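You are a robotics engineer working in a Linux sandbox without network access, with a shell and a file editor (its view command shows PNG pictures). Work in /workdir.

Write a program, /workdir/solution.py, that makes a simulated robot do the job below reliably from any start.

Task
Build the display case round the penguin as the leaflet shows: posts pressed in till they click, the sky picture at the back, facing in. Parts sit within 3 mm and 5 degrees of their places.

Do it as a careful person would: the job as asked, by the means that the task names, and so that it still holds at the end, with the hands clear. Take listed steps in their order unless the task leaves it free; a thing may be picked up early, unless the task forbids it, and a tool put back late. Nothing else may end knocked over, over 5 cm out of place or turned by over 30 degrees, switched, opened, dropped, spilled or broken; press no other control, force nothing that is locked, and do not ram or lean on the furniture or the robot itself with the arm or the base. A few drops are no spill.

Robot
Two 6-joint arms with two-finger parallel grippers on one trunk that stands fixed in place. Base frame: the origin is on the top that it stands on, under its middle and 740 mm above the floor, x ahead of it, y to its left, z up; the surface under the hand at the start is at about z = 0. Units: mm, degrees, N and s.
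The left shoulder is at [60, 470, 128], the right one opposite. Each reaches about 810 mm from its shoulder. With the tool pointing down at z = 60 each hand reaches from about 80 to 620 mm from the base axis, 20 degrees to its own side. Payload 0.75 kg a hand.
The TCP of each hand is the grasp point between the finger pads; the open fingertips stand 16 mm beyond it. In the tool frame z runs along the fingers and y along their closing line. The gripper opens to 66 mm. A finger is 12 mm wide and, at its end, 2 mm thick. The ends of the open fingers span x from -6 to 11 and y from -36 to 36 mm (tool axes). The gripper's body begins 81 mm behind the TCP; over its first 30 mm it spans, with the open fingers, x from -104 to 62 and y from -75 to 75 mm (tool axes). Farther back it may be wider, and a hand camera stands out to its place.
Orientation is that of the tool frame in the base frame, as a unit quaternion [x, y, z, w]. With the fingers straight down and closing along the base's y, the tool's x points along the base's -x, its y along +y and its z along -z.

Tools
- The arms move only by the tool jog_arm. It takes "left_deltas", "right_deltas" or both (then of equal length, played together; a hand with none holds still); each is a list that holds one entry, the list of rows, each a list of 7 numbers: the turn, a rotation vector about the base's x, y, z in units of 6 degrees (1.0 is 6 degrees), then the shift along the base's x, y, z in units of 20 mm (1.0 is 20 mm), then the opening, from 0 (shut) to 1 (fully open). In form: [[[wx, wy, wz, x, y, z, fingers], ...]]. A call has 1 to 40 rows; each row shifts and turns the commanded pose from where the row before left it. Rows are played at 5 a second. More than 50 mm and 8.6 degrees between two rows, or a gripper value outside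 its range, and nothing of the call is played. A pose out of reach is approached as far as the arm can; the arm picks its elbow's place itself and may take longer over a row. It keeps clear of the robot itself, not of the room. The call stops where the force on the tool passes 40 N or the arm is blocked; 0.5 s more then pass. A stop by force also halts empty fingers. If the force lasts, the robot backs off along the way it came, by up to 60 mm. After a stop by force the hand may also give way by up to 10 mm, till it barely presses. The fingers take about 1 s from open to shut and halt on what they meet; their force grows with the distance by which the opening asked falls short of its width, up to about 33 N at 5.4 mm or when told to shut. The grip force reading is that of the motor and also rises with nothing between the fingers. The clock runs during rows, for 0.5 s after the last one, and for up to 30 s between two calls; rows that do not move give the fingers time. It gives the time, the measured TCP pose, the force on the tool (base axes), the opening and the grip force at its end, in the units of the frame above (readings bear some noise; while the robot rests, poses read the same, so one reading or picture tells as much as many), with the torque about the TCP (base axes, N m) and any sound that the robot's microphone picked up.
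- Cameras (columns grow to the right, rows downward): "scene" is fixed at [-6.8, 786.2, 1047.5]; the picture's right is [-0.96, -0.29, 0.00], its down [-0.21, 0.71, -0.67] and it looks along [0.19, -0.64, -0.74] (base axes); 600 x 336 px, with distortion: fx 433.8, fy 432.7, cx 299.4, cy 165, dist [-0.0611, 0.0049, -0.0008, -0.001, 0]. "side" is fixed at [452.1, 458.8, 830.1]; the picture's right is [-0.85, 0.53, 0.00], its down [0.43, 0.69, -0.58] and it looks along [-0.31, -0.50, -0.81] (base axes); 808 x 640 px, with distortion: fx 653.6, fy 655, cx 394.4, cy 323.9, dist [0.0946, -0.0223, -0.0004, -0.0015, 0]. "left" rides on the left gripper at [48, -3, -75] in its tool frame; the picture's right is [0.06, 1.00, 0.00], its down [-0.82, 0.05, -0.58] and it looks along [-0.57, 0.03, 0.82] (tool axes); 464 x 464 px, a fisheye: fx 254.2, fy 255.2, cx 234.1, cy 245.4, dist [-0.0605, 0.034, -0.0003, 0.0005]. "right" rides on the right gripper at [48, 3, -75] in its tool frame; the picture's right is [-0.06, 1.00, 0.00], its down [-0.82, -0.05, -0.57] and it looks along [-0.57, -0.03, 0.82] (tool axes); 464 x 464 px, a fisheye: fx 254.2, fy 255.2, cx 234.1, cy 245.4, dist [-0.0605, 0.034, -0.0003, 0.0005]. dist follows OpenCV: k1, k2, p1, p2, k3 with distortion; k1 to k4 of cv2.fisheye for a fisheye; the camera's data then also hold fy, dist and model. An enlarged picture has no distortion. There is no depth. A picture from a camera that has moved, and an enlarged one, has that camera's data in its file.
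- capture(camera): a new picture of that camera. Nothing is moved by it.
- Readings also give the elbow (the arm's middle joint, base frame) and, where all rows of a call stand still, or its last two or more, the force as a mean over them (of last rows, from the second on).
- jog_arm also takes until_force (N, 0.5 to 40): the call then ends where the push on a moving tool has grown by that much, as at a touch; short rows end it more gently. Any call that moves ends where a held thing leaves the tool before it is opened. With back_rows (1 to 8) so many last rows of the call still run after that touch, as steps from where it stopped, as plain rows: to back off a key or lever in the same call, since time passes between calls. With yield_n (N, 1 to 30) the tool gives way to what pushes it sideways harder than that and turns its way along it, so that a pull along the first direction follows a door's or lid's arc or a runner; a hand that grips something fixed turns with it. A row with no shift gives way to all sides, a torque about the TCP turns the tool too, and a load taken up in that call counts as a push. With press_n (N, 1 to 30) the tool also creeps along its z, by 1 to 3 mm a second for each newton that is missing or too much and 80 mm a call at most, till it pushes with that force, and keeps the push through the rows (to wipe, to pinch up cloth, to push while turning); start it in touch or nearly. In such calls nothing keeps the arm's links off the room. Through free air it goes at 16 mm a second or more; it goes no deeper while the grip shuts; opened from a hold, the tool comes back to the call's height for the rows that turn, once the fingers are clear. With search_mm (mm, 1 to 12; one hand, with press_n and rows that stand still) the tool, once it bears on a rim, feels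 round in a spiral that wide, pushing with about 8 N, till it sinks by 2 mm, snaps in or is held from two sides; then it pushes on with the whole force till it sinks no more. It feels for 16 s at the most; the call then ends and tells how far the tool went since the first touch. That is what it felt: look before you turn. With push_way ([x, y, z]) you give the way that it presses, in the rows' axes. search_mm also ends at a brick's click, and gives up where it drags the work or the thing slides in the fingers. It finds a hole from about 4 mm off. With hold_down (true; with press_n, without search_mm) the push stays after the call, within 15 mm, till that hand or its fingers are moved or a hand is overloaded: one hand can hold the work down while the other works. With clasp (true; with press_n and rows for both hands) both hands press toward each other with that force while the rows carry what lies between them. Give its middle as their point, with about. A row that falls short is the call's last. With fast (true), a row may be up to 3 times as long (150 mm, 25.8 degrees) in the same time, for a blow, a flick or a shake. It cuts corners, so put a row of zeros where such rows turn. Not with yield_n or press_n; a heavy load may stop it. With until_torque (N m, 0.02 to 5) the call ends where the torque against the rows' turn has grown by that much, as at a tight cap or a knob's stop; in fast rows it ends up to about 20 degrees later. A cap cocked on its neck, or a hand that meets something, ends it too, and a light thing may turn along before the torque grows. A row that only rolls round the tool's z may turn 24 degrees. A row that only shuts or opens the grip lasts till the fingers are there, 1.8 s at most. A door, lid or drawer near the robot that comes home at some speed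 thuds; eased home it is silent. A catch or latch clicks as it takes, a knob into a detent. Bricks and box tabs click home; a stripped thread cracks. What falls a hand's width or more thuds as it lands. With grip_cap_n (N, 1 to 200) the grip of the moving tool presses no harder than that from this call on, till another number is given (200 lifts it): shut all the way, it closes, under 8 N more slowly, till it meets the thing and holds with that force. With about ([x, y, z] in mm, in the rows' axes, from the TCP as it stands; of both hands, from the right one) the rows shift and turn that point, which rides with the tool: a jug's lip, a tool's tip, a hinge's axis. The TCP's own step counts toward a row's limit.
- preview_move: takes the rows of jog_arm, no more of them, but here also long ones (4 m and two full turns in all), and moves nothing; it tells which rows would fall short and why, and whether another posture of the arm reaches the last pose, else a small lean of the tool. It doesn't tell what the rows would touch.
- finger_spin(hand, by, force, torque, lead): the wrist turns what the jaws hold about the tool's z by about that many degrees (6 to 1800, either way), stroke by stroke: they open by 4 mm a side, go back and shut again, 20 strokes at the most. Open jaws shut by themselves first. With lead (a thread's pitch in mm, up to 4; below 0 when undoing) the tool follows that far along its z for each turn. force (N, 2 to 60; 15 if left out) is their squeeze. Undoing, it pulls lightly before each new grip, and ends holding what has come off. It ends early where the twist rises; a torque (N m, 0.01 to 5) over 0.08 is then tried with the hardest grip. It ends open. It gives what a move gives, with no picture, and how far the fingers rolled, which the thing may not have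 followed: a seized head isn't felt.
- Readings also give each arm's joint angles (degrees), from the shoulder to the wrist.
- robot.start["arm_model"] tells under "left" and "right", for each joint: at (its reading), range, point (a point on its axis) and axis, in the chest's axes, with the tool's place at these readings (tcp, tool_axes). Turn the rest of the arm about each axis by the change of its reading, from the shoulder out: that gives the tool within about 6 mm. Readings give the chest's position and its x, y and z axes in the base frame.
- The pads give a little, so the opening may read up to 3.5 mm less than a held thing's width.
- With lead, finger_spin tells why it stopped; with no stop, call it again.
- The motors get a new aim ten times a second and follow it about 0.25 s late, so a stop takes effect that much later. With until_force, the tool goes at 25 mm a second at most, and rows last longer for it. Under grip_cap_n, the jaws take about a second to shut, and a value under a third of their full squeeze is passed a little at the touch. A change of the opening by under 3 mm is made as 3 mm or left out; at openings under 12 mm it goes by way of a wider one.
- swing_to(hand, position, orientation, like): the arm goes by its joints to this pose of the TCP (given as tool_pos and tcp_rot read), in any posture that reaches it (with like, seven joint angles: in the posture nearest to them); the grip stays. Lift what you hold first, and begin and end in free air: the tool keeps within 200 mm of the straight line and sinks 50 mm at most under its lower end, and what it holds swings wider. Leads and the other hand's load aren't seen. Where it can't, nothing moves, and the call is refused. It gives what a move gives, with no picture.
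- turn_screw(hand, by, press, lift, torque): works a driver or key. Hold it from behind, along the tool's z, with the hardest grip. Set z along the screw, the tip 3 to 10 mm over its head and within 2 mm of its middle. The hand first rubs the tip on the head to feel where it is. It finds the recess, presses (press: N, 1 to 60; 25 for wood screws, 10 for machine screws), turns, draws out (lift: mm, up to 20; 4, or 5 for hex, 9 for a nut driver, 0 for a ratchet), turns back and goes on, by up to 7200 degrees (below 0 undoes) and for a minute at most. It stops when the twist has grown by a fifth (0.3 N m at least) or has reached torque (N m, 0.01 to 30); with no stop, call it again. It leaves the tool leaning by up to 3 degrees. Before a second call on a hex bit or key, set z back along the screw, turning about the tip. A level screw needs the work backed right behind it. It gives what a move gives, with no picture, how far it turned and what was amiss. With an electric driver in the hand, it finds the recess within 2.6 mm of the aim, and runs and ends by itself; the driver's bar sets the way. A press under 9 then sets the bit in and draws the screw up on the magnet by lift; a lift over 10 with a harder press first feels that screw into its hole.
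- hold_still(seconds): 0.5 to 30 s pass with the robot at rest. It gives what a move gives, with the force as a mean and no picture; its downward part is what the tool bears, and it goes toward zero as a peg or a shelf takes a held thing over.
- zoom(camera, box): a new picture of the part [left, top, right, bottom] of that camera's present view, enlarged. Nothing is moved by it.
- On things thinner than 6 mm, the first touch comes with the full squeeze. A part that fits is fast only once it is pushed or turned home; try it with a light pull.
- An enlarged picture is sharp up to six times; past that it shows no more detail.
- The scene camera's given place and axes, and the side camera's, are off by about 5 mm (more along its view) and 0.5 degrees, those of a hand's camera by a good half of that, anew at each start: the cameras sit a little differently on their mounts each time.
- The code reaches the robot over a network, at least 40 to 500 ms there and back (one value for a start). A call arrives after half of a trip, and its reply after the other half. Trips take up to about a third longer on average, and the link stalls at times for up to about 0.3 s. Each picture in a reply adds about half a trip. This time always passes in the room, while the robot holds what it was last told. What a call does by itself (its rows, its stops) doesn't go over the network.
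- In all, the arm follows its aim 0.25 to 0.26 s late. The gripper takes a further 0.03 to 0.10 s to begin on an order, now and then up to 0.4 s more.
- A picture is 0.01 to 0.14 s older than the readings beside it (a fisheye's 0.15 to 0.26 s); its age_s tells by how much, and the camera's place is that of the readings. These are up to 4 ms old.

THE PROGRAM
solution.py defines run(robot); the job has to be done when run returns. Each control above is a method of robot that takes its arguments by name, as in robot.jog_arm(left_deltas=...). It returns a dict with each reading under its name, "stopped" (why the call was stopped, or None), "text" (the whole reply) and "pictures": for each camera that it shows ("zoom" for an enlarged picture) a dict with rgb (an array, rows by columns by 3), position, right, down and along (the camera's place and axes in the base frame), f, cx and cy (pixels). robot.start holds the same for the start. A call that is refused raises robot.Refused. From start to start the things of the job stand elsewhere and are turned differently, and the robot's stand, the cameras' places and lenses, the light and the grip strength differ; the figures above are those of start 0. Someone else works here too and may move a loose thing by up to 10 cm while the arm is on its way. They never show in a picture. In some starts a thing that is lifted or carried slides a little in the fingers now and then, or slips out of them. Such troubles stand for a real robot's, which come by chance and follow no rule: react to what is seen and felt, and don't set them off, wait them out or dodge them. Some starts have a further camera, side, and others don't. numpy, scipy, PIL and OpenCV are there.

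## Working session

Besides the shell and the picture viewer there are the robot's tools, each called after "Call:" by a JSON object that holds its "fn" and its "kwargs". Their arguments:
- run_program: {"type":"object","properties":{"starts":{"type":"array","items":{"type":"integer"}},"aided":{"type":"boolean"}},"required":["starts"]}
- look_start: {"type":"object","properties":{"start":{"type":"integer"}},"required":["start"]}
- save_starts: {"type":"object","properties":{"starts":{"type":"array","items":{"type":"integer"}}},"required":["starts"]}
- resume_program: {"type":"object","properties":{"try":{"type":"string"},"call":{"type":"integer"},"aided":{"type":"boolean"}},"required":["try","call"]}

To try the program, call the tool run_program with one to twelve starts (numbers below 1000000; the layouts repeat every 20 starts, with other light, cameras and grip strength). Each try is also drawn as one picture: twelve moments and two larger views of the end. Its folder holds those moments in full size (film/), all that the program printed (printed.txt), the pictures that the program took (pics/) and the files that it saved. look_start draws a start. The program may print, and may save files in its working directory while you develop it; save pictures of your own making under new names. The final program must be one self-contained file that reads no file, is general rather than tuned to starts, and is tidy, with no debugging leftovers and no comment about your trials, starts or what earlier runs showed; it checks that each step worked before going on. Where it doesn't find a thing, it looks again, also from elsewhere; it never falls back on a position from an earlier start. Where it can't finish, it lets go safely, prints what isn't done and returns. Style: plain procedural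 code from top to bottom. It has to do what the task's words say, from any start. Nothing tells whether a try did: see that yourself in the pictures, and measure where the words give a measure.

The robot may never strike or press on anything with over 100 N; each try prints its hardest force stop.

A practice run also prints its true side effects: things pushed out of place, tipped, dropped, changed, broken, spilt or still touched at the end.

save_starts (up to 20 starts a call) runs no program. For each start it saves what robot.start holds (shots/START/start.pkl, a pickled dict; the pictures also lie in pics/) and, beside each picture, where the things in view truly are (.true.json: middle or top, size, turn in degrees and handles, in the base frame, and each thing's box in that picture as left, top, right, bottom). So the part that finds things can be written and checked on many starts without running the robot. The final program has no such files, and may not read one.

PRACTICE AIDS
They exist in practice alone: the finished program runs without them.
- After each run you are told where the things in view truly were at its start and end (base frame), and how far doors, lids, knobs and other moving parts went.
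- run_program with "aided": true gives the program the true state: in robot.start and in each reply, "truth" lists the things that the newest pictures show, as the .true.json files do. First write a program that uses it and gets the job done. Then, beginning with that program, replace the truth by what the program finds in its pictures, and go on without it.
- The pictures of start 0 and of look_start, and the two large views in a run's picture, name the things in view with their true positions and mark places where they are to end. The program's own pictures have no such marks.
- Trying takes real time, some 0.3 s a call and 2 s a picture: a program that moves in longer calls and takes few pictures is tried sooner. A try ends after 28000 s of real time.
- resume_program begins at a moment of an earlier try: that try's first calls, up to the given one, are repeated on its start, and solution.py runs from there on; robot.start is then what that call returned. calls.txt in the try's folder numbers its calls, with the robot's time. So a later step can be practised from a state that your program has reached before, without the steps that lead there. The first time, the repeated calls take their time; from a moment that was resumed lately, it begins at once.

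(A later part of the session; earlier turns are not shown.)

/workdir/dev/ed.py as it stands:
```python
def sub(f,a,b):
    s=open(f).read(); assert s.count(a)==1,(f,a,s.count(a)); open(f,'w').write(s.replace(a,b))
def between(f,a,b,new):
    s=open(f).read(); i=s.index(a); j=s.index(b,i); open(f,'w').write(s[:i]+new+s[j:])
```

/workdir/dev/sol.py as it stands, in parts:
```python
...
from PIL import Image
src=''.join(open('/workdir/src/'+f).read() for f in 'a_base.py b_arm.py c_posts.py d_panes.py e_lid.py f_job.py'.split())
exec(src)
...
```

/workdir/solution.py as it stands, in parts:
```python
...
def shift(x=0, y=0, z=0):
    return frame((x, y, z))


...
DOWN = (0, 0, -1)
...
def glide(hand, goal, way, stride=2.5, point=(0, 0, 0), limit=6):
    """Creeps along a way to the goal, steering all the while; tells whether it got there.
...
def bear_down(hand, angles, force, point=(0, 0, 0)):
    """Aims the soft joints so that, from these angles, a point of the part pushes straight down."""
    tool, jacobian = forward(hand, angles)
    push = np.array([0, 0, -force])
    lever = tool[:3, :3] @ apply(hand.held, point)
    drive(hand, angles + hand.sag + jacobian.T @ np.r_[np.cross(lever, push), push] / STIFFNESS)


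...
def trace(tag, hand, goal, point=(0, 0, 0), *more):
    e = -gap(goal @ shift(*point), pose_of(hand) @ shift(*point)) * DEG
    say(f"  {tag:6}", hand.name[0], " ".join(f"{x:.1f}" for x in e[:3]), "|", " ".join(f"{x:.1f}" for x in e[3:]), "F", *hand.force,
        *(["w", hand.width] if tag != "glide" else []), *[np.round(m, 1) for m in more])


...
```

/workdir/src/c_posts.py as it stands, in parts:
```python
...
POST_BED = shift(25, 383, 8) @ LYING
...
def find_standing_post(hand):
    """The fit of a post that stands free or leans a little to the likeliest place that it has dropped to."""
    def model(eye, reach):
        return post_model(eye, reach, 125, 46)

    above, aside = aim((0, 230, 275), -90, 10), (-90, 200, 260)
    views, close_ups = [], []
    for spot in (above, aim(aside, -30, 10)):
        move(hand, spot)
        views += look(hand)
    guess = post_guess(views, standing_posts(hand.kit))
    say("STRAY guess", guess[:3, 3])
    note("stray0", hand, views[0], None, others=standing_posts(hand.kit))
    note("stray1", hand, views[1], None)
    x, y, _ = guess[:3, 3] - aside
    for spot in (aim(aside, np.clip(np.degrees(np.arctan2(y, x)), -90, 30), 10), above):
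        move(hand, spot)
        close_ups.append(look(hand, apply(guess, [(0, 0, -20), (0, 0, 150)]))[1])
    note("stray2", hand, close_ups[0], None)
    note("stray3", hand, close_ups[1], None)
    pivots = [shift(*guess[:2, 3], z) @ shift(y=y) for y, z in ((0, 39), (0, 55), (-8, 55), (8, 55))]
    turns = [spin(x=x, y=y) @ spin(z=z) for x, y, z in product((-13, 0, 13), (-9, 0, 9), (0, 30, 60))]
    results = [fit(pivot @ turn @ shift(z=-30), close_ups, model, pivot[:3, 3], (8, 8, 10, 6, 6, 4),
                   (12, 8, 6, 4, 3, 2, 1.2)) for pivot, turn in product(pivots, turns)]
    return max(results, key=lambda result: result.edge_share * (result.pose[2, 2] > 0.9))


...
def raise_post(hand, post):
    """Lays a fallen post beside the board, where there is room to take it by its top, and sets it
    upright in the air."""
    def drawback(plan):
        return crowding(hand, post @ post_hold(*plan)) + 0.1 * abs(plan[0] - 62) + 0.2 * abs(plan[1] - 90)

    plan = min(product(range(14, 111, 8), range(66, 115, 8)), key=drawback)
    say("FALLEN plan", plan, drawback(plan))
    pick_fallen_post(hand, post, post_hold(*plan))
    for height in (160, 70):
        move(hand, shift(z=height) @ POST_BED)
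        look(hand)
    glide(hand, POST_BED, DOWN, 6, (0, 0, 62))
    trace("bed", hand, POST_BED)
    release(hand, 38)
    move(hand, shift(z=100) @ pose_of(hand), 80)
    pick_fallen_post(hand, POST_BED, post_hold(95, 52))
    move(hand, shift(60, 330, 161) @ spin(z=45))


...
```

Call:
{"fn": "run_program", "kwargs": {"starts": [726,727,733,734,737,738], "aided": true}}

```text
start 726: the program ran to its end; ended at 1112 s after 695 calls; force stops 1, the hardest at 47 N; side effects: none; picture: runs/056_start726/film.png
truly, at the start (base frame, mm): sky pane middle [370.0, -215.0, 68.0], turned -90.0 degrees; clear pane middle [310.0, -215.0, 68.0], turned -90.0 degrees; clear pane middle [250.0, -215.0, 68.0], turned -90.0 degrees; clear pane middle [190.0, -215.0, 68.0], turned -90.0 degrees; case lid middle [147.0, 248.0, 22.0], turned -118.0 degrees; grooved corner post middle [355.0, 290.0, 75.0], turned -90.0 degrees; grooved corner post middle [355.0, 235.0, 75.0], turned -90.0 degrees; grooved corner post middle [355.0, 180.0, 75.0], turned -90.0 degrees; grooved corner post middle [355.0, 125.0, 75.0], turned -90.0 degrees; penguin plinth middle [275.0, 0.0, 54.0], turned -90.0 degrees; blue work board middle [295.0, 0.0, 16.0], turned -90.0 degrees; display case leaflet middle [564.0, 65.0, 133.0], turned -90.0 degrees
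truly, at the end (base frame, mm): sky pane middle [370.0, -215.0, 68.0], turned -90.0 degrees; clear pane middle [310.0, -215.0, 68.0], turned -90.0 degrees; clear pane middle [250.0, -215.0, 68.0], turned -90.0 degrees; clear pane middle [190.0, -215.0, 68.0], turned -90.0 degrees; case lid middle [147.0, 248.0, 22.0], turned -118.0 degrees; grooved corner post middle [326.0, -52.0, 83.0], turned -90.0 degrees; grooved corner post middle [222.0, -51.0, 83.0], turned -90.0 degrees; grooved corner post middle [223.0, 53.0, 83.0], turned -1.0 degrees; grooved corner post middle [327.0, 52.0, 83.0], turned -1.0 degrees; penguin plinth middle [274.0, 1.0, 54.0], turned -90.0 degrees; blue work board middle [295.0, 0.0, 16.0], turned -90.0 degrees; display case leaflet middle [565.0, 65.0, 133.0], turned -90.0 degrees; clay doughnut middle [240.0, 580.0, 9.0], turned 90.0 degrees
truly, parts that move: pink mailer right lid wing turns from 90 (shut) to 0 (open) degrees: 0 at the start, 0 to 0 on the way, 0 at the end; pink mailer right back ear turns from 90 (shut) to 0 (open) degrees: 0 at the start, 0 to 0 on the way, 0 at the end
The display case is built.

start 727: the program ran to its end; ended at 738 s after 562 calls; force stops 0; side effects: none; picture: runs/056_start727/film.png
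truly, at the start (base frame, mm): sky pane middle [420.0, -265.0, 68.0], turned -90.0 degrees; clear pane middle [360.0, -265.0, 68.0], turned -90.0 degrees; clear pane middle [300.0, -265.0, 68.0], turned -90.0 degrees; clear pane middle [240.0, -265.0, 68.0], turned -90.0 degrees; case lid middle [263.0, 218.0, 22.0], turned 65.0 degrees; grooved corner post middle [405.0, 240.0, 75.0], turned -90.0 degrees; grooved corner post middle [405.0, 185.0, 75.0], turned -90.0 degrees; grooved corner post middle [405.0, 130.0, 75.0], turned -90.0 degrees; grooved corner post middle [405.0, 75.0, 75.0], turned -90.0 degrees; penguin plinth middle [325.0, -50.0, 54.0], turned -90.0 degrees; blue work board middle [345.0, -50.0, 16.0], turned -90.0 degrees; display case leaflet middle [628.0, 3.0, 133.0], turned -91.0 degrees
truly, at the end (base frame, mm): sky pane middle [420.0, -265.0, 68.0], turned -90.0 degrees; clear pane middle [360.0, -265.0, 68.0], turned -90.0 degrees; clear pane middle [300.0, -265.0, 68.0], turned -90.0 degrees; clear pane middle [240.0, -265.0, 68.0], turned -90.0 degrees; case lid middle [261.0, 220.0, 22.0], turned 65.0 degrees; grooved corner post middle [377.0, -102.0, 83.0], turned 2.0 degrees; grooved corner post middle [273.0, -102.0, 83.0], turned -90.0 degrees; grooved corner post middle [273.0, 2.0, 83.0], turned -179.0 degrees; grooved corner post middle [377.0, 2.0, 83.0], turned -89.0 degrees; penguin plinth middle [325.0, -50.0, 54.0], turned -90.0 degrees; blue work board middle [345.0, -50.0, 16.0], turned -90.0 degrees; display case leaflet middle [628.0, 3.0, 133.0], turned -91.0 degrees; clay doughnut middle [290.0, 530.0, 9.0], turned 90.0 degrees
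truly, parts that move: pink mailer right lid wing turns from 90 (shut) to 0 (open) degrees: 0 at the start, 0 to 0 on the way, 0 at the end; pink mailer right back ear turns from 90 (shut) to 0 (open) degrees: 0 at the start, 0 to 0 on the way, 0 at the end
The display case is built.

start 733: the program ran to its end; ended at 650 s after 456 calls; force stops 0; side effects: none; picture: runs/056_start733/film.png
truly, at the start (base frame, mm): sky pane middle [370.0, -215.0, 68.0], turned -90.0 degrees; clear pane middle [310.0, -215.0, 68.0], turned -90.0 degrees; clear pane middle [250.0, -215.0, 68.0], turned -90.0 degrees; clear pane middle [190.0, -215.0, 68.0], turned -90.0 degrees; case lid middle [248.0, 181.0, 22.0], turned 91.0 degrees; grooved corner post middle [355.0, 290.0, 75.0], turned -90.0 degrees; grooved corner post middle [355.0, 235.0, 75.0], turned -90.0 degrees; grooved corner post middle [355.0, 180.0, 75.0], turned -90.0 degrees; grooved corner post middle [355.0, 125.0, 75.0], turned -90.0 degrees; penguin plinth middle [275.0, 0.0, 54.0], turned -90.0 degrees; blue work board middle [295.0, 0.0, 16.0], turned -90.0 degrees; display case leaflet middle [561.0, -11.0, 133.0], turned -90.0 degrees
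truly, at the end (base frame, mm): sky pane middle [370.0, -215.0, 68.0], turned -90.0 degrees; clear pane middle [310.0, -215.0, 68.0], turned -90.0 degrees; clear pane middle [250.0, -215.0, 68.0], turned -90.0 degrees; clear pane middle [190.0, -215.0, 68.0], turned -90.0 degrees; case lid middle [248.0, 181.0, 22.0], turned 91.0 degrees; grooved corner post middle [325.0, -51.0, 83.0], turned -90.0 degrees; grooved corner post middle [221.0, -50.0, 83.0], turned -91.0 degrees; grooved corner post middle [223.0, 54.0, 83.0], turned -91.0 degrees; grooved corner post middle [327.0, 53.0, 83.0], turned -1.0 degrees; penguin plinth middle [274.0, 1.0, 54.0], turned -91.0 degrees; blue work board middle [295.0, 0.0, 16.0], turned -90.0 degrees; display case leaflet middle [561.0, -11.0, 133.0], turned -90.0 degrees; clay doughnut middle [240.0, 580.0, 9.0], turned 90.0 degrees
truly, parts that move: pink mailer right lid wing turns from 90 (shut) to 0 (open) degrees: 0 at the start, 0 to 0 on the way, 0 at the end; pink mailer right inner wall turns from 90 (shut) to 0 (open) degrees: 0 at the start, 0 to 0 on the way, 0 at the end
The display case is built.

start 734: the program ran to its end; ended at 920 s after 666 calls; force stops 0; side effects: none; picture: runs/056_start734/film.png
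truly, at the start (base frame, mm): sky pane middle [420.0, -165.0, 68.0], turned -90.0 degrees; clear pane middle [360.0, -165.0, 68.0], turned -90.0 degrees; clear pane middle [300.0, -165.0, 68.0], turned -90.0 degrees; clear pane middle [240.0, -165.0, 68.0], turned -90.0 degrees; case lid middle [239.0, 232.0, 22.0], turned 95.0 degrees; grooved corner post middle [405.0, 340.0, 75.0], turned -90.0 degrees; grooved corner post middle [405.0, 285.0, 75.0], turned -90.0 degrees; grooved corner post middle [405.0, 230.0, 75.0], turned -90.0 degrees; grooved corner post middle [405.0, 175.0, 75.0], turned -90.0 degrees; penguin plinth middle [325.0, 50.0, 54.0], turned -90.0 degrees; blue work board middle [345.0, 50.0, 16.0], turned -90.0 degrees; display case leaflet middle [637.0, 78.0, 133.0], turned -89.0 degrees
truly, at the end (base frame, mm): sky pane middle [420.0, -165.0, 68.0], turned -90.0 degrees; clear pane middle [360.0, -165.0, 68.0], turned -90.0 degrees; clear pane middle [300.0, -165.0, 68.0], turned -90.0 degrees; clear pane middle [240.0, -165.0, 68.0], turned -90.0 degrees; case lid middle [239.0, 232.0, 22.0], turned 95.0 degrees; grooved corner post middle [377.0, -2.0, 83.0], turned -90.0 degrees; grooved corner post middle [273.0, -2.0, 83.0], turned -180.0 degrees; grooved corner post middle [273.0, 102.0, 83.0], turned 90.0 degrees; grooved corner post middle [377.0, 102.0, 83.0], turned -89.0 degrees; penguin plinth middle [325.0, 50.0, 54.0], turned -90.0 degrees; blue work board middle [345.0, 50.0, 16.0], turned -90.0 degrees; display case leaflet middle [637.0, 78.0, 133.0], turned -89.0 degrees; clay doughnut middle [290.0, 630.0, 9.0], turned 90.0 degrees
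truly, parts that move: pink mailer right lid wing turns from 90 (shut) to 0 (open) degrees: 0 at the start, 0 to 0 on the way, 0 at the end; pink mailer right inner wall turns from 90 (shut) to 0 (open) degrees: 0 at the start, 0 to 0 on the way, 0 at the end; pink mailer right wall top turns from 90 (shut) to 0 (open) degrees: 0 at the start, 0 to 0 on the way, 0 at the end
The display case is built.

start 737: the program ran to its end; ended at 847 s after 685 calls; force stops 0; side effects: none; picture: runs/056_start737/film.png
truly, at the start (base frame, mm): sky pane middle [420.0, -215.0, 68.0], turned -90.0 degrees; clear pane middle [360.0, -215.0, 68.0], turned -90.0 degrees; clear pane middle [300.0, -215.0, 68.0], turned -90.0 degrees; clear pane middle [240.0, -215.0, 68.0], turned -90.0 degrees; case lid middle [189.0, 229.0, 21.0], turned -105.0 degrees; grooved corner post middle [405.0, 290.0, 75.0], turned -90.0 degrees; grooved corner post middle [405.0, 235.0, 75.0], turned -90.0 degrees; grooved corner post middle [405.0, 180.0, 75.0], turned -90.0 degrees; grooved corner post middle [405.0, 125.0, 75.0], turned -90.0 degrees; penguin plinth middle [325.0, 0.0, 54.0], turned -90.0 degrees; blue work board middle [345.0, 0.0, 16.0], turned -90.0 degrees; display case leaflet middle [618.0, -52.0, 133.0], turned -92.0 degrees
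truly, at the end (base frame, mm): sky pane middle [420.0, -215.0, 68.0], turned -90.0 degrees; clear pane middle [360.0, -215.0, 68.0], turned -90.0 degrees; clear pane middle [300.0, -215.0, 68.0], turned -90.0 degrees; clear pane middle [240.0, -215.0, 68.0], turned -90.0 degrees; case lid middle [188.0, 229.0, 21.0], turned -105.0 degrees; grooved corner post middle [377.0, -52.0, 83.0], turned -89.0 degrees; grooved corner post middle [273.0, -52.0, 83.0], turned -90.0 degrees; grooved corner post middle [273.0, 52.0, 83.0], turned -90.0 degrees; grooved corner post middle [377.0, 52.0, 83.0], turned -90.0 degrees; penguin plinth middle [325.0, 0.0, 54.0], turned -90.0 degrees; blue work board middle [345.0, 0.0, 16.0], turned -90.0 degrees; display case leaflet middle [618.0, -52.0, 133.0], turned -92.0 degrees; clay doughnut middle [290.0, 580.0, 9.0], turned 90.0 degrees
truly, parts that move: pink mailer right lid wing turns from 90 (shut) to 0 (open) degrees: 0 at the start, 0 to 0 on the way, 0 at the end; pink mailer right back ear turns from 90 (shut) to 0 (open) degrees: 0 at the start, 0 to 0 on the way, 0 at the end; pink mailer right inner wall turns from 90 (shut) to 0 (open) degrees: 0 at the start, 0 to 0 on the way, 0 at the end
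The display case is built.

start 738: the program ran to its end; ended at 874 s after 598 calls; force stops 0; side effects: none; picture: runs/056_start738/film.png
truly, at the start (base frame, mm): sky pane middle [370.0, -215.0, 68.0], turned -90.0 degrees; clear pane middle [310.0, -215.0, 68.0], turned -90.0 degrees; clear pane middle [250.0, -215.0, 68.0], turned -90.0 degrees; clear pane middle [190.0, -215.0, 68.0], turned -90.0 degrees; case lid middle [151.0, 177.0, 22.0], turned -1.0 degrees; grooved corner post middle [355.0, 290.0, 75.0], turned -90.0 degrees; grooved corner post middle [355.0, 235.0, 75.0], turned -90.0 degrees; grooved corner post middle [355.0, 180.0, 75.0], turned -90.0 degrees; grooved corner post middle [355.0, 125.0, 75.0], turned -90.0 degrees; penguin plinth middle [275.0, 0.0, 54.0], turned -90.0 degrees; blue work board middle [295.0, 0.0, 16.0], turned -90.0 degrees; display case leaflet middle [571.0, -27.0, 133.0], turned -93.0 degrees
truly, at the end (base frame, mm): sky pane middle [370.0, -215.0, 68.0], turned -90.0 degrees; clear pane middle [310.0, -215.0, 68.0], turned -90.0 degrees; clear pane middle [250.0, -215.0, 68.0], turned -90.0 degrees; clear pane middle [190.0, -215.0, 68.0], turned -90.0 degrees; case lid middle [151.0, 177.0, 22.0], turned -1.0 degrees; grooved corner post middle [327.0, -51.0, 83.0], turned 90.0 degrees; grooved corner post middle [223.0, -51.0, 83.0], turned -89.0 degrees; grooved corner post middle [223.0, 53.0, 83.0], turned -90.0 degrees; grooved corner post middle [327.0, 53.0, 83.0], turned -90.0 degrees; penguin plinth middle [275.0, 1.0, 54.0], turned -90.0 degrees; blue work board middle [295.0, 0.0, 16.0], turned -90.0 degrees; display case leaflet middle [571.0, -27.0, 133.0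], turned -93.0 degrees
truly, parts that move: pink mailer right lid wing turns from 90 (shut) to 0 (open) degrees: 0 at the start, 0 to 0 on the way, 0 at the end; pink mailer right inner wall turns from 90 (shut) to 0 (open) degrees: 0 at the start, 0 to 0 on the way, 0 at the end; pink mailer right back ear turns from 90 (shut) to 0 (open) degrees: 0 at the start, 0 to 0 on the way, 0 at the end
The display case is built.
```

```bash
cd /workdir; dev/sp 056 | grep -vE "post [01]|STRAY guess|FALLEN guess|thud|INJECT|bed|lying" | cut -c1-110; grep -n -B8 -A4 "stopped" runs/056_start726/say.txt | cut -c1-220
```

```text
== 726
49  n15 STRAY fit [-0.53 -0.2 90.05 10.9 281.78 24.91] e 96 0.46
57  n23 FALLEN fit [0.31 -0.39 -90.08 11.12 286.74 17.26] e 266 0.94
58  n24 FALLEN plan (14, 114) 57.599999999999994
169  n43 !! DONE
205  n56 STRAY fit [13.11 -12.97 89.38 77.43 222.18 27.34] e 184 0.95
268  n71 !! DONE
305  n84 STRAY fit [8.36 -12.16 -0.88 69.33 329.15 25.58] e 84 0.40
313  n92 FALLEN fit [6.9 5.85 -114.85 65.35 189.07 34.34] e 212 0.75
314  n93 FALLEN plan (14, 114) 21.6
359  n97 !! left None stopped in row 1 (left hand): the force on the tool passed its limit at 47 N (the readin
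431  n112 !! DONE
470  n125 STRAY fit [9.81 8.34 8.37 -121.92 333.31 4.05] e 49 0.24
478  n133 FALLEN fit [0.74 -0.17 -40.34 78.66 89.86 17.64] e 250 0.89
479  n134 FALLEN plan (62, 90) 0.0
548  n140 RETRY a fallen post cannot be gripped
566  n151 STRAY fit [2.3 -18.76 -30.56 163.52 212.52 38.03] e 70 0.34
574  n159 FALLEN fit [-0.22 0.15 -1.67 80.05 378.22 7.99] e 245 0.87
575  n160 FALLEN plan (62, 90) 0.0
689  n179 !! DONE
== 727
49  n15 STRAY fit [-4.26 -3.09 20.96 20.49 279.82 25.99] e 100 0.48
57  n23 FALLEN fit [6.32 -1.32 -158.87 66.04 298.16 33.35] e 271 0.96
58  n24 FALLEN plan (70, 82) 2.4000000000000004
160  n43 !! DONE
196  n56 STRAY fit [17.94 2.86 -1.32 87.19 224.22 28.09] e 194 0.97
248  n71 !! DONE
286  n84 STRAY fit [14.34 -9.29 89.87 -23.92 -13.85 29.86] e 72 0.35
294  n92 FALLEN fit [9.07 18.39 67.96 94.58 163.32 40.62] e 252 0.89
295  n93 FALLEN plan (62, 98) 1.6
409  n112 !! DONE
444  n125 STRAY fit [6.47 3.18 56.61 149.03 241.89 33.43] e 77 0.37
452  n133 FALLEN fit [13.36 12.21 -82.25 87.62 92.64 41.94] e 132 0.79
453  n134 FALLEN plan (14, 114) 9.600000000000001
556  n153 !! DONE
== 733
48  n15 STRAY fit [18.97 -0.08 1.91 76.2 281.39 27.82] e 200 0.99
107  n30 !! DONE
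125  n41 STRAY fit [-0.03 0.02 0.47 80.1 235.32 8.71] e 172 0.83
189  n56 !! DONE
226  n69 STRAY fit [17.6 -0.5 -3.11 83.29 168.88 27.38] e 190 0.94
287  n84 !! DONE
323  n97 STRAY fit [-5.95 -11.62 48.68 155.84 188.04 36.73] e 92 0.44
331  n105 FALLEN fit [0.67 -0.31 -80.45 75.19 99.58 17.47] e 235 0.97
332  n106 FALLEN plan (14, 90) 22.8
450  n125 !! DONE
== 734
48  n15 STRAY fit [21.61 -2.43 0.64 64.08 285. 31.62] e 130 0.65
58  n25 FALLEN fit [-12.02 4.03 171.48 154.37 274.86 27.57] e 117 0.41
68  n35 FALLEN fit [-3.6 -3.15 -117.62 97.03 344.13 37.8 ] e 88 0.31
114  n42 RETRY a post cannot be gripped
132  n53 STRAY fit [21.35 -2.65 0.66 74.56 286.09 28.38] e 192 0.97
193  n68 !! DONE
230  n81 STRAY fit [16.36 -0.9 5.67 106.07 221.5 28.69] e 96 0.48
238  n89 FALLEN fit [-4.89 11.97 -50.81 87.34 246.05 36.38] e 274 0.97
239  n90 FALLEN plan (14, 106) 8.0
353  n109 !! DONE
390  n122 STRAY fit [-7.43 16.53 1.99 165.62 136.66 28.51] e 76 0.38
398  n130 FALLEN fit [-5.04 12.32 -38.89 98.28 195.44 33.74] e 261 0.93
399  n131 FALLEN plan (14, 114) 9.600000000000001
511  n150 !! DONE
548  n163 STRAY fit [-0.84 0.48 59.19 -36.95 -25.77 23.77] e 102 0.49
556  n171 FALLEN fit [-3.54 -6.6 -122.57 87.65 126.88 33.01] e 260 0.96
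557  n172 FALLEN plan (46, 98) 3.2
660  n191 !! DONE
== 737
48  n15 STRAY fit [-21.3 0.64 57.68 137.73 12.25 32.06] e 86 0.41
56  n23 FALLEN fit [17.61 -10.14 -116.43 68.74 274.23 36.27] e 275 0.98
57  n24 FALLEN plan (70, 66) 5.6000000000000005
127  n30 RETRY a fallen post cannot be gripped
145  n41 STRAY fit [12.11 -0.25 69.99 161.23 15.38 25.26] e 96 0.46
153  n49 FALLEN fit [-0.36 0.28 -2.14 98.87 422.36 8.67] e 236 0.84
154  n50 FALLEN plan (62, 90) 0.0
268  n69 !! DONE
305  n82 STRAY fit [20.29 0.52 3.27 78.97 229.16 28.11] e 193 0.99
369  n97 !! DONE
405  n110 STRAY fit [-13.86 -1.71 31.59 148.73 -6.52 16.63] e 82 0.39
413  n118 FALLEN fit [-5.91 12.82 -68.91 97.69 161.85 33.1 ] e 216 0.85
414  n119 FALLEN plan (14, 114) 42.599999999999994
524  n138 !! DONE
560  n151 STRAY fit [1.39 2.4 5.4 150.22 23.25 36.23] e 97 0.47
568  n159 FALLEN fit [0.55 -0.87 -95.12 87.42 97.58 16.62] e 159 0.85
569  n160 FALLEN plan (22, 90) 4.0
679  n179 !! DONE
== 738
48  n15 STRAY fit [-1.79 -13.9 16.55 169.55 180.29 26.05] e 78 0.38
56  n23 FALLEN fit [-4.41 12.32 -40.44 99.31 305.2 33.66] e 268 0.95
57  n24 FALLEN plan (14, 114) 9.600000000000001
173  n43 !! DONE
209  n56 STRAY fit [18.68 1.77 2.84 80.2 225.77 27.73] e 192 0.98
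272  n71 !! DONE
308  n84 STRAY fit [-6.16 -0.5 30.24 125.85 43.28 26.68] e 88 0.42
316  n92 FALLEN fit [-2.04 -4.46 -117.71 78.69 162.3 33.71] e 269 0.95
317  n93 FALLEN plan (62, 74) 15.2
434  n112 !! DONE
471  n125 STRAY fit [20.66 2.47 54.35 135.67 56.77 20.29] e 85 0.41
479  n133 FALLEN fit [6.5 6.33 -93.19 89.16 110.69 34.65] e 217 0.94
480  n134 FALLEN plan (30, 90) 3.2
592  n153 !! DONE
199- 352   571 n97    glide  l -0.1 -0.2 -0.1 | -0.3 -0.2 19.3 F 0.5 -1.4 2.0 1.5
200- 353   573 n97    glide  l 0.1 -0.4 -0.0 | 0.3 -0.0 13.7 F 0.8 -0.4 2.2 2.0
201- 354   574 n97    glide  l 0.2 -0.4 0.2 | -0.1 1.3 8.3 F 0.2 -0.5 2.7 2.5
202- 355   575 n97    glide  l -0.3 -0.2 -0.4 | 0.4 -0.5 3.9 F 0.4 -0.8 1.1 1.9
203- 356   577 n97    glide  l -0.4 -0.1 -0.2 | 0.2 -0.1 1.2 F -0.1 -0.1 1.3 0.9
204- 357   578 n97    glide  l -0.3 0.1 0.2 | -0.1 0.6 0.8 F -1.1 -0.2 1.7 1.7
205- 358   579 n97    glide  l -0.1 -0.3 0.1 | 0.1 0.4 0.9 F -8.8 1.5 14.0 3.1
206- 358   579 n97    bed    l -0.1 -0.3 0.1 | 0.1 0.3 0.6 F -8.8 1.5 14.0 w 15.3
207: 359   581 n97     !! left None stopped in row 1 (left hand): the force on the tool passed its limit at 47 N (the readings are from after the stop); the commanded pose is now the measured one
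208- 368   597 n99    glide  l 0.3 0.4 -0.0 | -1.9 1.4 60.5 F -0.1 -0.4 2.1 0.8
209- 369   598 n99    glide  l 0.4 0.5 -0.0 | -0.9 0.4 53.9 F 0.6 0.9 1.5 0.2
210- 370   599 n99    glide  l 0.2 0.4 -0.3 | -0.1 0.1 48.9 F 0.4 -0.2 1.9 1.2
211- 371   600 n99    glide  l 0.2 0.2 -0.1 | 0.0 -0.1 42.6 F 1.0 0.0 2.0 0.9
```

```bash
cd /workdir/src; PYTHONPATH=../dev python3 - <<'E'
from ed import *
f='c_posts.py'
sub(f,'''    glide(hand, POST_BED, DOWN, 6, (0, 0, 62))
    trace("bed", hand, POST_BED)
''','''    glide(hand, shift(z=2.5) @ POST_BED, DOWN, 6, (0, 0, 62))
    trace("bed", hand, POST_BED)
    bear_down(hand, hand.angles, 0)
''')
sub(f,'''    """The fit of a post that stands free or leans a little to the likeliest place that it has dropped to."""''','''    """Fits a post, upright or leaning a little, at the likeliest place for one to have dropped to."""''')
sub(f,'''pivots = [shift(*guess[:2, 3], z) @ shift(y=y) for y, z in''','''pivots = [shift(guess[0, 3], guess[1, 3] + y, z) for y, z in''')
E
./mk final; python3 -m py_compile ../solution.py && wc -l ../solution.py; grep -nE "say|tell\(|note\(|trace|record|DEG|debug|open\(|pickle|truth|start [0-9]" ../solution.py; sed -n '/^# -* the panes/,$p' ../solution.py | sed -n 1,345p
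```

```text
unused []
long lines []
1696 ../solution.py
# ---------------------------------------------------------------- the panes
# A pane's frame has its origin in the middle of its lower edge, x along that edge and z up.
# A slot is the pose of a pane that is just entering its grooves.

SLOTS = {"back": shift(52, 0, 141) @ spin(z=90), "right": shift(0, -52, 141),
         "left": shift(0, 52, 141), "front": shift(-52, 0, 141) @ spin(z=90)}
WATCHED_FROM = {"back": 42, "right": 65, "left": 65, "front": 128}
PANE = (-48, -1.5, 0, 48, 1.5, 109)
CASE = (-68, -68, 9, 68, 68, 145)
FAR, NEAR = (48, 0, 0), (-48, 0, 0)
PANE_LEAN = spin(y=4)
AROUND_SLOT = [(x, 0, z) for x in (-64, 64) for z in (-25, 50)]


def sunniness(view, pane):
    """How clearly a pane of this pose shows the yellow sun in the blue sky that belong on its +y face."""
    ring = np.array([(np.cos(angle), 0, np.sin(angle)) for angle in np.arange(12) * np.pi / 6])
    sun, sky = (np.median(blueness(sample(view.image, pixels_of(view, apply(pane, ring * radius + (-25, 0, 88))))))
                for radius in (4, 16))
    return sky - sun if sky > 0.1 else 0


def find_sky(hand):
    """The place in the rack of the pane that shows the sky picture toward the front."""
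    for spot in ((-110, -240, 240), (-140, -230, 215), (-70, -260, 235)):
        move(hand, aim(spot, 5, 20))
        view = look(hand)[0]
        scores = [sunniness(view, racked_pane(hand, place)) for place in RACKED_PANES]
        if max(scores) > 0.25:
            return RACKED_PANES[int(np.argmax(scores))]
    raise Trouble("the sky picture is not to be seen")


def racked_pane(hand, place):
    return shift(*place, 13) @ spin(z=-90 * hand.side)


def pane_hold(tilt):
    """The deepest hold at this tilt that keeps the fingers off the post under them."""
    return aim((0, 0, 55 + 0.9 * tilt), 0, tilt)


def plan_pane(hands, place, slot):
    """The hand and the hold that take a pane to its slot without stretching an arm too far."""
    plans = []
    for hand in hands:
        poses = shift(z=35) @ racked_pane(hand, place), hand.kit.case @ slot @ shift(z=12) @ PANE_LEAN
        for tilt in range(39, 55, 3):
            farthest = max(stretch(hand, pose @ pane_hold(tilt)) for pose in poses)
            plans.append((max(farthest, 550) + 0.5 * tilt, hand, pane_hold(tilt)))
    return min(plans, key=lambda plan: plan[0])[1:]


def take_pane(hand, place, hold):
    pane = racked_pane(hand, place)
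    for _ in range(3):
        for height in (130, 85):
            move(hand, pane @ shift(-70 if hand.name == "left" else -35, 0, height) @ pane_hold(39))
            look(hand)
        grip(hand, 30, 1)
        move(hand, pane @ shift(-15, 0, 40) @ hold, 80)
        glide(hand, pane @ hold, pane[:3, :3] @ (15, 0, -40), 6)
        grip(hand, 8, 3)
        if clasp(hand, hold, 3):
            hand.kit.racked.discard(place)
            return
    raise Trouble("a pane is not in its rack")


def lift_pane(hand):
    move(hand, shift(z=35) @ hand.origin, 40)
    move(hand, shift(0, 75 if hand.name == "left" else 0, 165) @ hand.origin)


def follow_posts(kit, views, near, count, screens, reaches):
    """Finds where the case stands from the plinth and the posts nearest to a place on top of it.
    screens are boxes that may hide them."""
    posts = sorted(SET_POSTS, key=lambda box: np.linalg.norm(np.add(box[:2], 8) - near[:2]))[:count]
    model, spread = case_model(kit, posts, screens), (0.01, 0.01, 1, 2, 2, 0.01)
    results = [fit(guess, views, model, apply(guess, near), spread, reaches)
               for guess in (kit.case, fit_plinth(kit, kit.case, views, 3 * reaches[0]).pose)]
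    result = max(results, key=lambda each: each.edges)
    if result.edge_share < 0.57:
        raise Trouble("the posts are not to be seen")
    kit.case = result.pose


def pane_model(placing, kind):
    """The outline of a pane that has this pose in the case's frame, but for what the fingers hide."""
    def model(eye, reach):
        edges = outline(PANE, eye, 4, 0.3)
        x, _, z = edges[:, 0].T
        edges = edges[z < np.where((abs(eye[1]) < 15) & (x < 0), 100, 70)]
        return [(kind, edges[~hidden(apply(placing, edges[:, 0]), apply(placing, eye), SET_POSTS, 1)])]

    return model


def see_held_pane(hand, other, slot, kind, before):
    """Finds, from both hands' cameras, where the posts stand and how the pane sits in the fingers;
    tells whether it could. before holds the other hand's views from before the pane came.

    The pads keep the pane flat, so it is sought in their plane. The holding hand sees it edge on
    and faintly, so its views only refine what the other hand finds.
    """
    kit = hand.kit
    own = look(hand, apply(kit.case @ slot, [(52, -14, -25), (52, 14, -25), (48, 0, 50)]))
    wide, close = look(other, apply(kit.case @ slot, AROUND_SLOT))
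    tool = tool_of(hand)
    swing = np.degrees(np.arctan2(hand.held[0, 2], hand.held[2, 2]))
    pane = tool @ shift(hand.held[0, 3], 0, hand.held[2, 3]) @ spin(y=swing)
    follow_posts(kit, [wide, close], slot[:3, 3], 4, [], (5, 3, 2, 1.5, 1))
    corners = apply(inverse(kit.case) @ pane, [(x, 0, z) for x in (-48, 48) for z in (0, 109)])
    screen = (*corners.min(0) - 2.5, *corners.max(0) + 2.5)
    follow_posts(kit, [*own, wide, close], slot[:3, 3], 2, [screen], (1.5, 1))
    model = pane_model(inverse(kit.case) @ pane, kind)
    change = np.min([change_of(wide, view) for view in before], axis=0)
    results = [fit(guess, [close], model, tool[:3, 3], (0.01, 1.5, 0.01, 1.5, 0.01, 1.5), (2, 1.5, 1))
               for guess in (pane, find_slid(pane, tool, model, [(wide, change)], [0])[0])]
    best = max(results, key=lambda each: each.edges)
    result = fit(best.pose, [*own, close], model, tool[:3, 3], (0.25, 1.5, 0.25, 1.5, 0.3, 1.5), (0.8, 0.6))
    if best.edge_share < 0.55:
        return False
    hand.held = inverse(tool) @ result.pose
    return True


def leaning(slot, corner, along, height):
    """The pose of a leaning pane that has one corner at this place in the slot."""
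    return slot @ shift(along, 0, height) @ PANE_LEAN @ shift(*-np.array(corner))


def enter_slot(hand, slot):
    """Leads a leaning pane in by its far corner, then by its near one, and sets it upright;
    tells whether nothing stopped it."""
    tries = [(0, 0), (0, 0.8), (0, -0.8), (0, 1.6), (0, -1.6)]
    return (np.linalg.norm(miss_of(hand, leaning(slot, FAR, 47.4, 10), FAR)[1][:2]) < 3
            and peck(hand, leaning(slot, FAR, 47.4, -4), FAR, tries)
            and peck(hand, leaning(slot, NEAR, -47.6, -5), NEAR, tries)
            and glide(hand, slot @ shift(z=-12) @ spin(y=1), DOWN, 2, limit=8))


def in_grooves(hand, slot):
    """Whether both lower corners of the held pane lie in the grooves."""
    corners = apply(inverse(slot) @ pose_of(hand), [FAR, NEAR])
    return (corners[:, 2] < -3).all() and (np.abs(corners - [FAR, NEAR])[:, :2] < 2.5).all()


def lower_pane(hand, slot):
    """Lowers an entered pane onto the plinth."""
    for _ in range(4):
        glide(hand, slot @ shift(z=-25), DOWN, 4)
        glide(hand, slot @ shift(z=-112), DOWN, 10)
        bear_down(hand, hand.angles, 0)
        if miss_of(hand, slot @ shift(z=-110))[1][2] > -8:
            return
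    raise Trouble("a pane sticks in its grooves")


def set_pane(hand, other, slot, kind, before):
    """Slides the held pane down the grooves of a slot and lets go."""
    kit = hand.kit
    move(hand, kit.case @ slot @ shift(z=36) @ PANE_LEAN)
    look(hand)
    for height in (28, 40, 34, 46):
        move(hand, leaning(kit.case @ slot, FAR, 47.4, height), 60)
        if not see_held_pane(hand, other, slot, kind, before):
            continue
        glide(hand, leaning(kit.case @ slot, FAR, 47.4, 10), DOWN, 3, FAR)
        if (see_held_pane(hand, other, slot, kind, before) and enter_slot(hand, kit.case @ slot)
                and see_held_pane(hand, other, slot, kind, before) and in_grooves(hand, kit.case @ slot)):
            break
        bear_down(hand, hand.angles, 0)
        move(hand, shift(z=25) @ pose_of(hand), 40)
    else:
        raise Trouble("a pane does not go into its grooves")
    try:
        lower_pane(hand, kit.case @ slot)
    except Trouble:
        if hand.origin is not None:
            raise
    release(hand, 20)
    away = shift(*(kit.case @ slot)[:3, :3] @ (-15, 0, 60))
    move(hand, away @ pose_of(hand), 80)
    grip(hand, 66, 1)
    move(hand, away @ pose_of(hand))


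def pane_home(hand, slot):
    """Whether a pane's upper edge is seen level with the tops of the posts."""
    view = look(hand, apply(slot, AROUND_SLOT))[1]
    points = np.stack(np.meshgrid(np.linspace(-34, 34, 70), [0], np.linspace(-3, 3, 13), indexing="ij"), -1)
    colours = np.log(sample(smooth(view), pixels_of(view, apply(slot, points[:, 0]))) + 10)
    steps = np.linalg.norm(np.median(colours[:, 3:] - colours[:, :-3], axis=0), axis=1)
    return steps.max() > 0.09


def check_pane(hand, side):
    """Makes sure, from up to three places, that a pane is all the way down."""
    slot = SLOTS[side]
    for height in (0, 30, 60):
        watch(hand, slot[:3, 3] + (0, 0, height), WATCHED_FROM[side])
        if pane_home(hand, hand.kit.case @ slot):
            return
    raise Trouble("a pane is not seen to be down")


def overlook(kit):
    """Four views of the board, from spots that are always the same, so that a dropped pane shows as a change."""
    views = []
    for x, heading in ((70, 100), (-80, 70)):
        for hand in kit.hands:
            move(hand, aim((x, 230 * hand.side, 275), -heading * hand.side, 25))
        views += [look(hand)[0] for hand in kit.hands]
    return views


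def pane_guess(views, earlier, boxes):
    """The likeliest pose of an upright pane that is new in the views and not one of the boxes."""
    steps = np.arange(-330.0, 331, 3)
    feet = np.stack(np.meshgrid(steps, steps, [9]), -1)[:, :, 0]
    columns = 0
    for view, before in zip(views, earlier):
        change = blot(change_of(view, aligned(before, view)), view, boxes)
        for z, weight in ((-10, -3), *product(range(4, 105, 10), [1]), (118, -3)):
            columns = columns + weight * sample(change, pixels_of(view, feet + (0, 0, z)))
    guesses = []
    for yaw in range(0, 180, 3):
        turned = sample(columns, (apply(spin(z=yaw), feet)[..., :2] - steps[0]) / 3)
        scores = cv2.blur(turned, (32, 1)) - 0.6 * cv2.blur(turned, (42, 1))
        guesses.append((spin(z=yaw) @ shift(*feet.reshape(-1, 3)[scores.argmax()]), scores.max()))
    return max(guesses, key=lambda guess: guess[1])[0]


def find_pane(kit, sky):
    """The pose of a pane that has dropped and stands free; None if none is seen. The sky pane's
    pose has the picture on its +y face, and a clear pane's has its +x end away from the right arm."""
    def model(eye, reach):
        edges = outline(PANE, eye, 4, 0.3)
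        behind = hidden(apply(guess, edges[:, 0]), apply(guess, eye), [case, POST_RACK, *RAILS])
        return [("any" if sky else "tinted", edges[~behind])]

    case = np.tile(kit.case[:3, 3], 2) + CASE
    gaps = [(x - 3, y - 50, 13, x + 3, y + 50, 124) for x, y in RACKED_PANES if (x, y) not in kit.racked]
    views = overlook(kit)
    guess = pane_guess(views, kit.overview, [case, *gaps])
    result = fit(guess, views, model, guess[:3, 3], (0.01, 0.01, 5, 5, 5, 5), (8, 6, 4, 2.5, 1.5))
    if result.edge_share < 0.55:
        return None
    pane, right = result.pose, kit.hands[1]
    if sky:
        sides = [apply(inverse(pane), view.pose[:3, 3])[1] for view in views]
        proper = sum(side * (sunniness(view, pane @ spin(z=180 * (side < 0))) - 0.1)
                     for side, view in zip(sides, views)) > 0
    else:
        proper = apply(inverse(right.board @ pane), right.shoulder)[0] < 0
    return pane if proper else pane @ spin(z=180)


def carry_pane(hand, pane, goal):
    """Takes a standing pane from as steeply above as the arm reaches and brings it over the goal."""
    heading = 180 * (apply(inverse(hand.board @ pane), hand.shoulder)[0] > 0)
    holds = [aim((0, 0, 94), heading, tilt) for tilt in range(0, 31, 5)]
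    hold = min(holds, key=lambda hold: max(stretch(hand, shift(z=45) @ pane @ hold), 570))
    for height in (110, 45):
        move(hand, within_reach(hand, shift(z=height) @ pane @ hold), 100)
        look(hand)
    grip(hand, 30, 2)
    glide(hand, pane @ hold, DOWN, 6)
    grip(hand, 8, 3)
    if not clasp(hand, hold, 3):
        raise Trouble("a dropped pane cannot be gripped")
    move(hand, shift(z=30) @ pane, 40)
    for pose in (shift(z=150) @ pane, shift(*goal[:2, 3], 160) @ spin(z=20 + heading), shift(z=150) @ goal):
        move(hand, within_reach(hand, pose))


def rack_pane(hand, pane, place):
    """Takes a pane that stands free back to its place in the rack. A touch on the rail beside the
    slot tells how low it hangs in the fingers."""
    goal = racked_pane(hand, place)
    carry_pane(hand, pane, goal)
    for height in (110, 48):
        move(hand, leaning(goal, FAR, 48, height), 80)
        look(hand)
    glide(hand, leaning(goal, FAR, 48, 5) @ shift(y=6), DOWN, 2.5, FAR, 5)
    bear_down(hand, hand.angles, 0)
    hand.held = hand.held @ shift(z=miss_of(hand, leaning(goal, FAR, 48, 18), FAR)[1][2])
    nudge(hand, (0, 0, 10))
    if not peck(hand, leaning(goal, FAR, 48, 10), FAR, [(0, y) for y in (0, 0, 0.8, -0.8, 1.6, -1.6, 2.4, -2.4)]):
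        raise Trouble("a dropped pane does not go back into its rack")
    glide(hand, goal, DOWN, 2, limit=5)
    bear_down(hand, hand.angles, 0)
    release(hand, 20)
    move(hand, shift(z=60) @ pose_of(hand), 80)
    move(hand, aim((*place, 230), 20, 0))
    park(hand)


def fit_pane(left, right, place, side):
    """Takes a pane to one side of the case; one that an earlier go has dropped is put back in the
    rack first. Gives the hand that watched."""
    slot, kit = SLOTS[side], left.kit
    holding = [each for each in kit.hands if each.origin is not None]
    if not holding and place not in kit.racked:
        stray = find_pane(kit, side == "back")
        if stray is not None:
            rack_pane(right, stray, place)
        if side == "back":
            find_sky(right)
            park(right)
    hand, hold = plan_pane(holding or (kit.hands if side == "left" else [right]), place, slot)
    other = left if hand is right else right
    if hand is left and not holding:
        move(right, aim((60, -380, 260), 45, 10))
        take_pane(hand, place, hold)
        lift_pane(hand)
        move(hand, kit.case @ shift(-100, 120, 180) @ spin(z=-45))
        look(hand)
    if side == "right" and not holding:
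        move(right, aim((0, -260, 260), 70, 30))
    watch(other, slot[:3, 3], WATCHED_FROM[side])
    before = [snapshot(other)]
    if hand.origin is None:
        take_pane(hand, place, hold)
        before.append(snapshot(other))
        lift_pane(hand)
    set_pane(hand, other, slot, "any" if side == "back" else "tinted", before)
    return other


# ---------------------------------------------------------------- the lid
# The lid's frame has its origin in the middle of its underside.

LID = (-65.8, -65.8, 0.2, 65.8, 65.8, 7.8)
KNOB = np.concatenate([edge((10.1, -1.5, 26), (10.1, 1.5, 26), (1, 0, 0), 3) @ spin(z=angle)[:3, :3]
                       for angle in range(0, 360, 18)])
LID_SEAT = shift(z=140.5)


def lid_model(eye, reach):
    return [("walnut", outline(LID, eye, 6, 0.3))]


def lid_guesses(view, count):
```

```bash
cd /workdir/src; mkdir -p old10; cp a_base.py b_arm.py c_posts.py d_panes.py e_lid.py f_job.py old10/; cp ../solution.py old10/solution_final.py; md5sum ../solution.py
```

```text
a82f39f7406f2e5eda971dc3e78de963  ../solution.py
```

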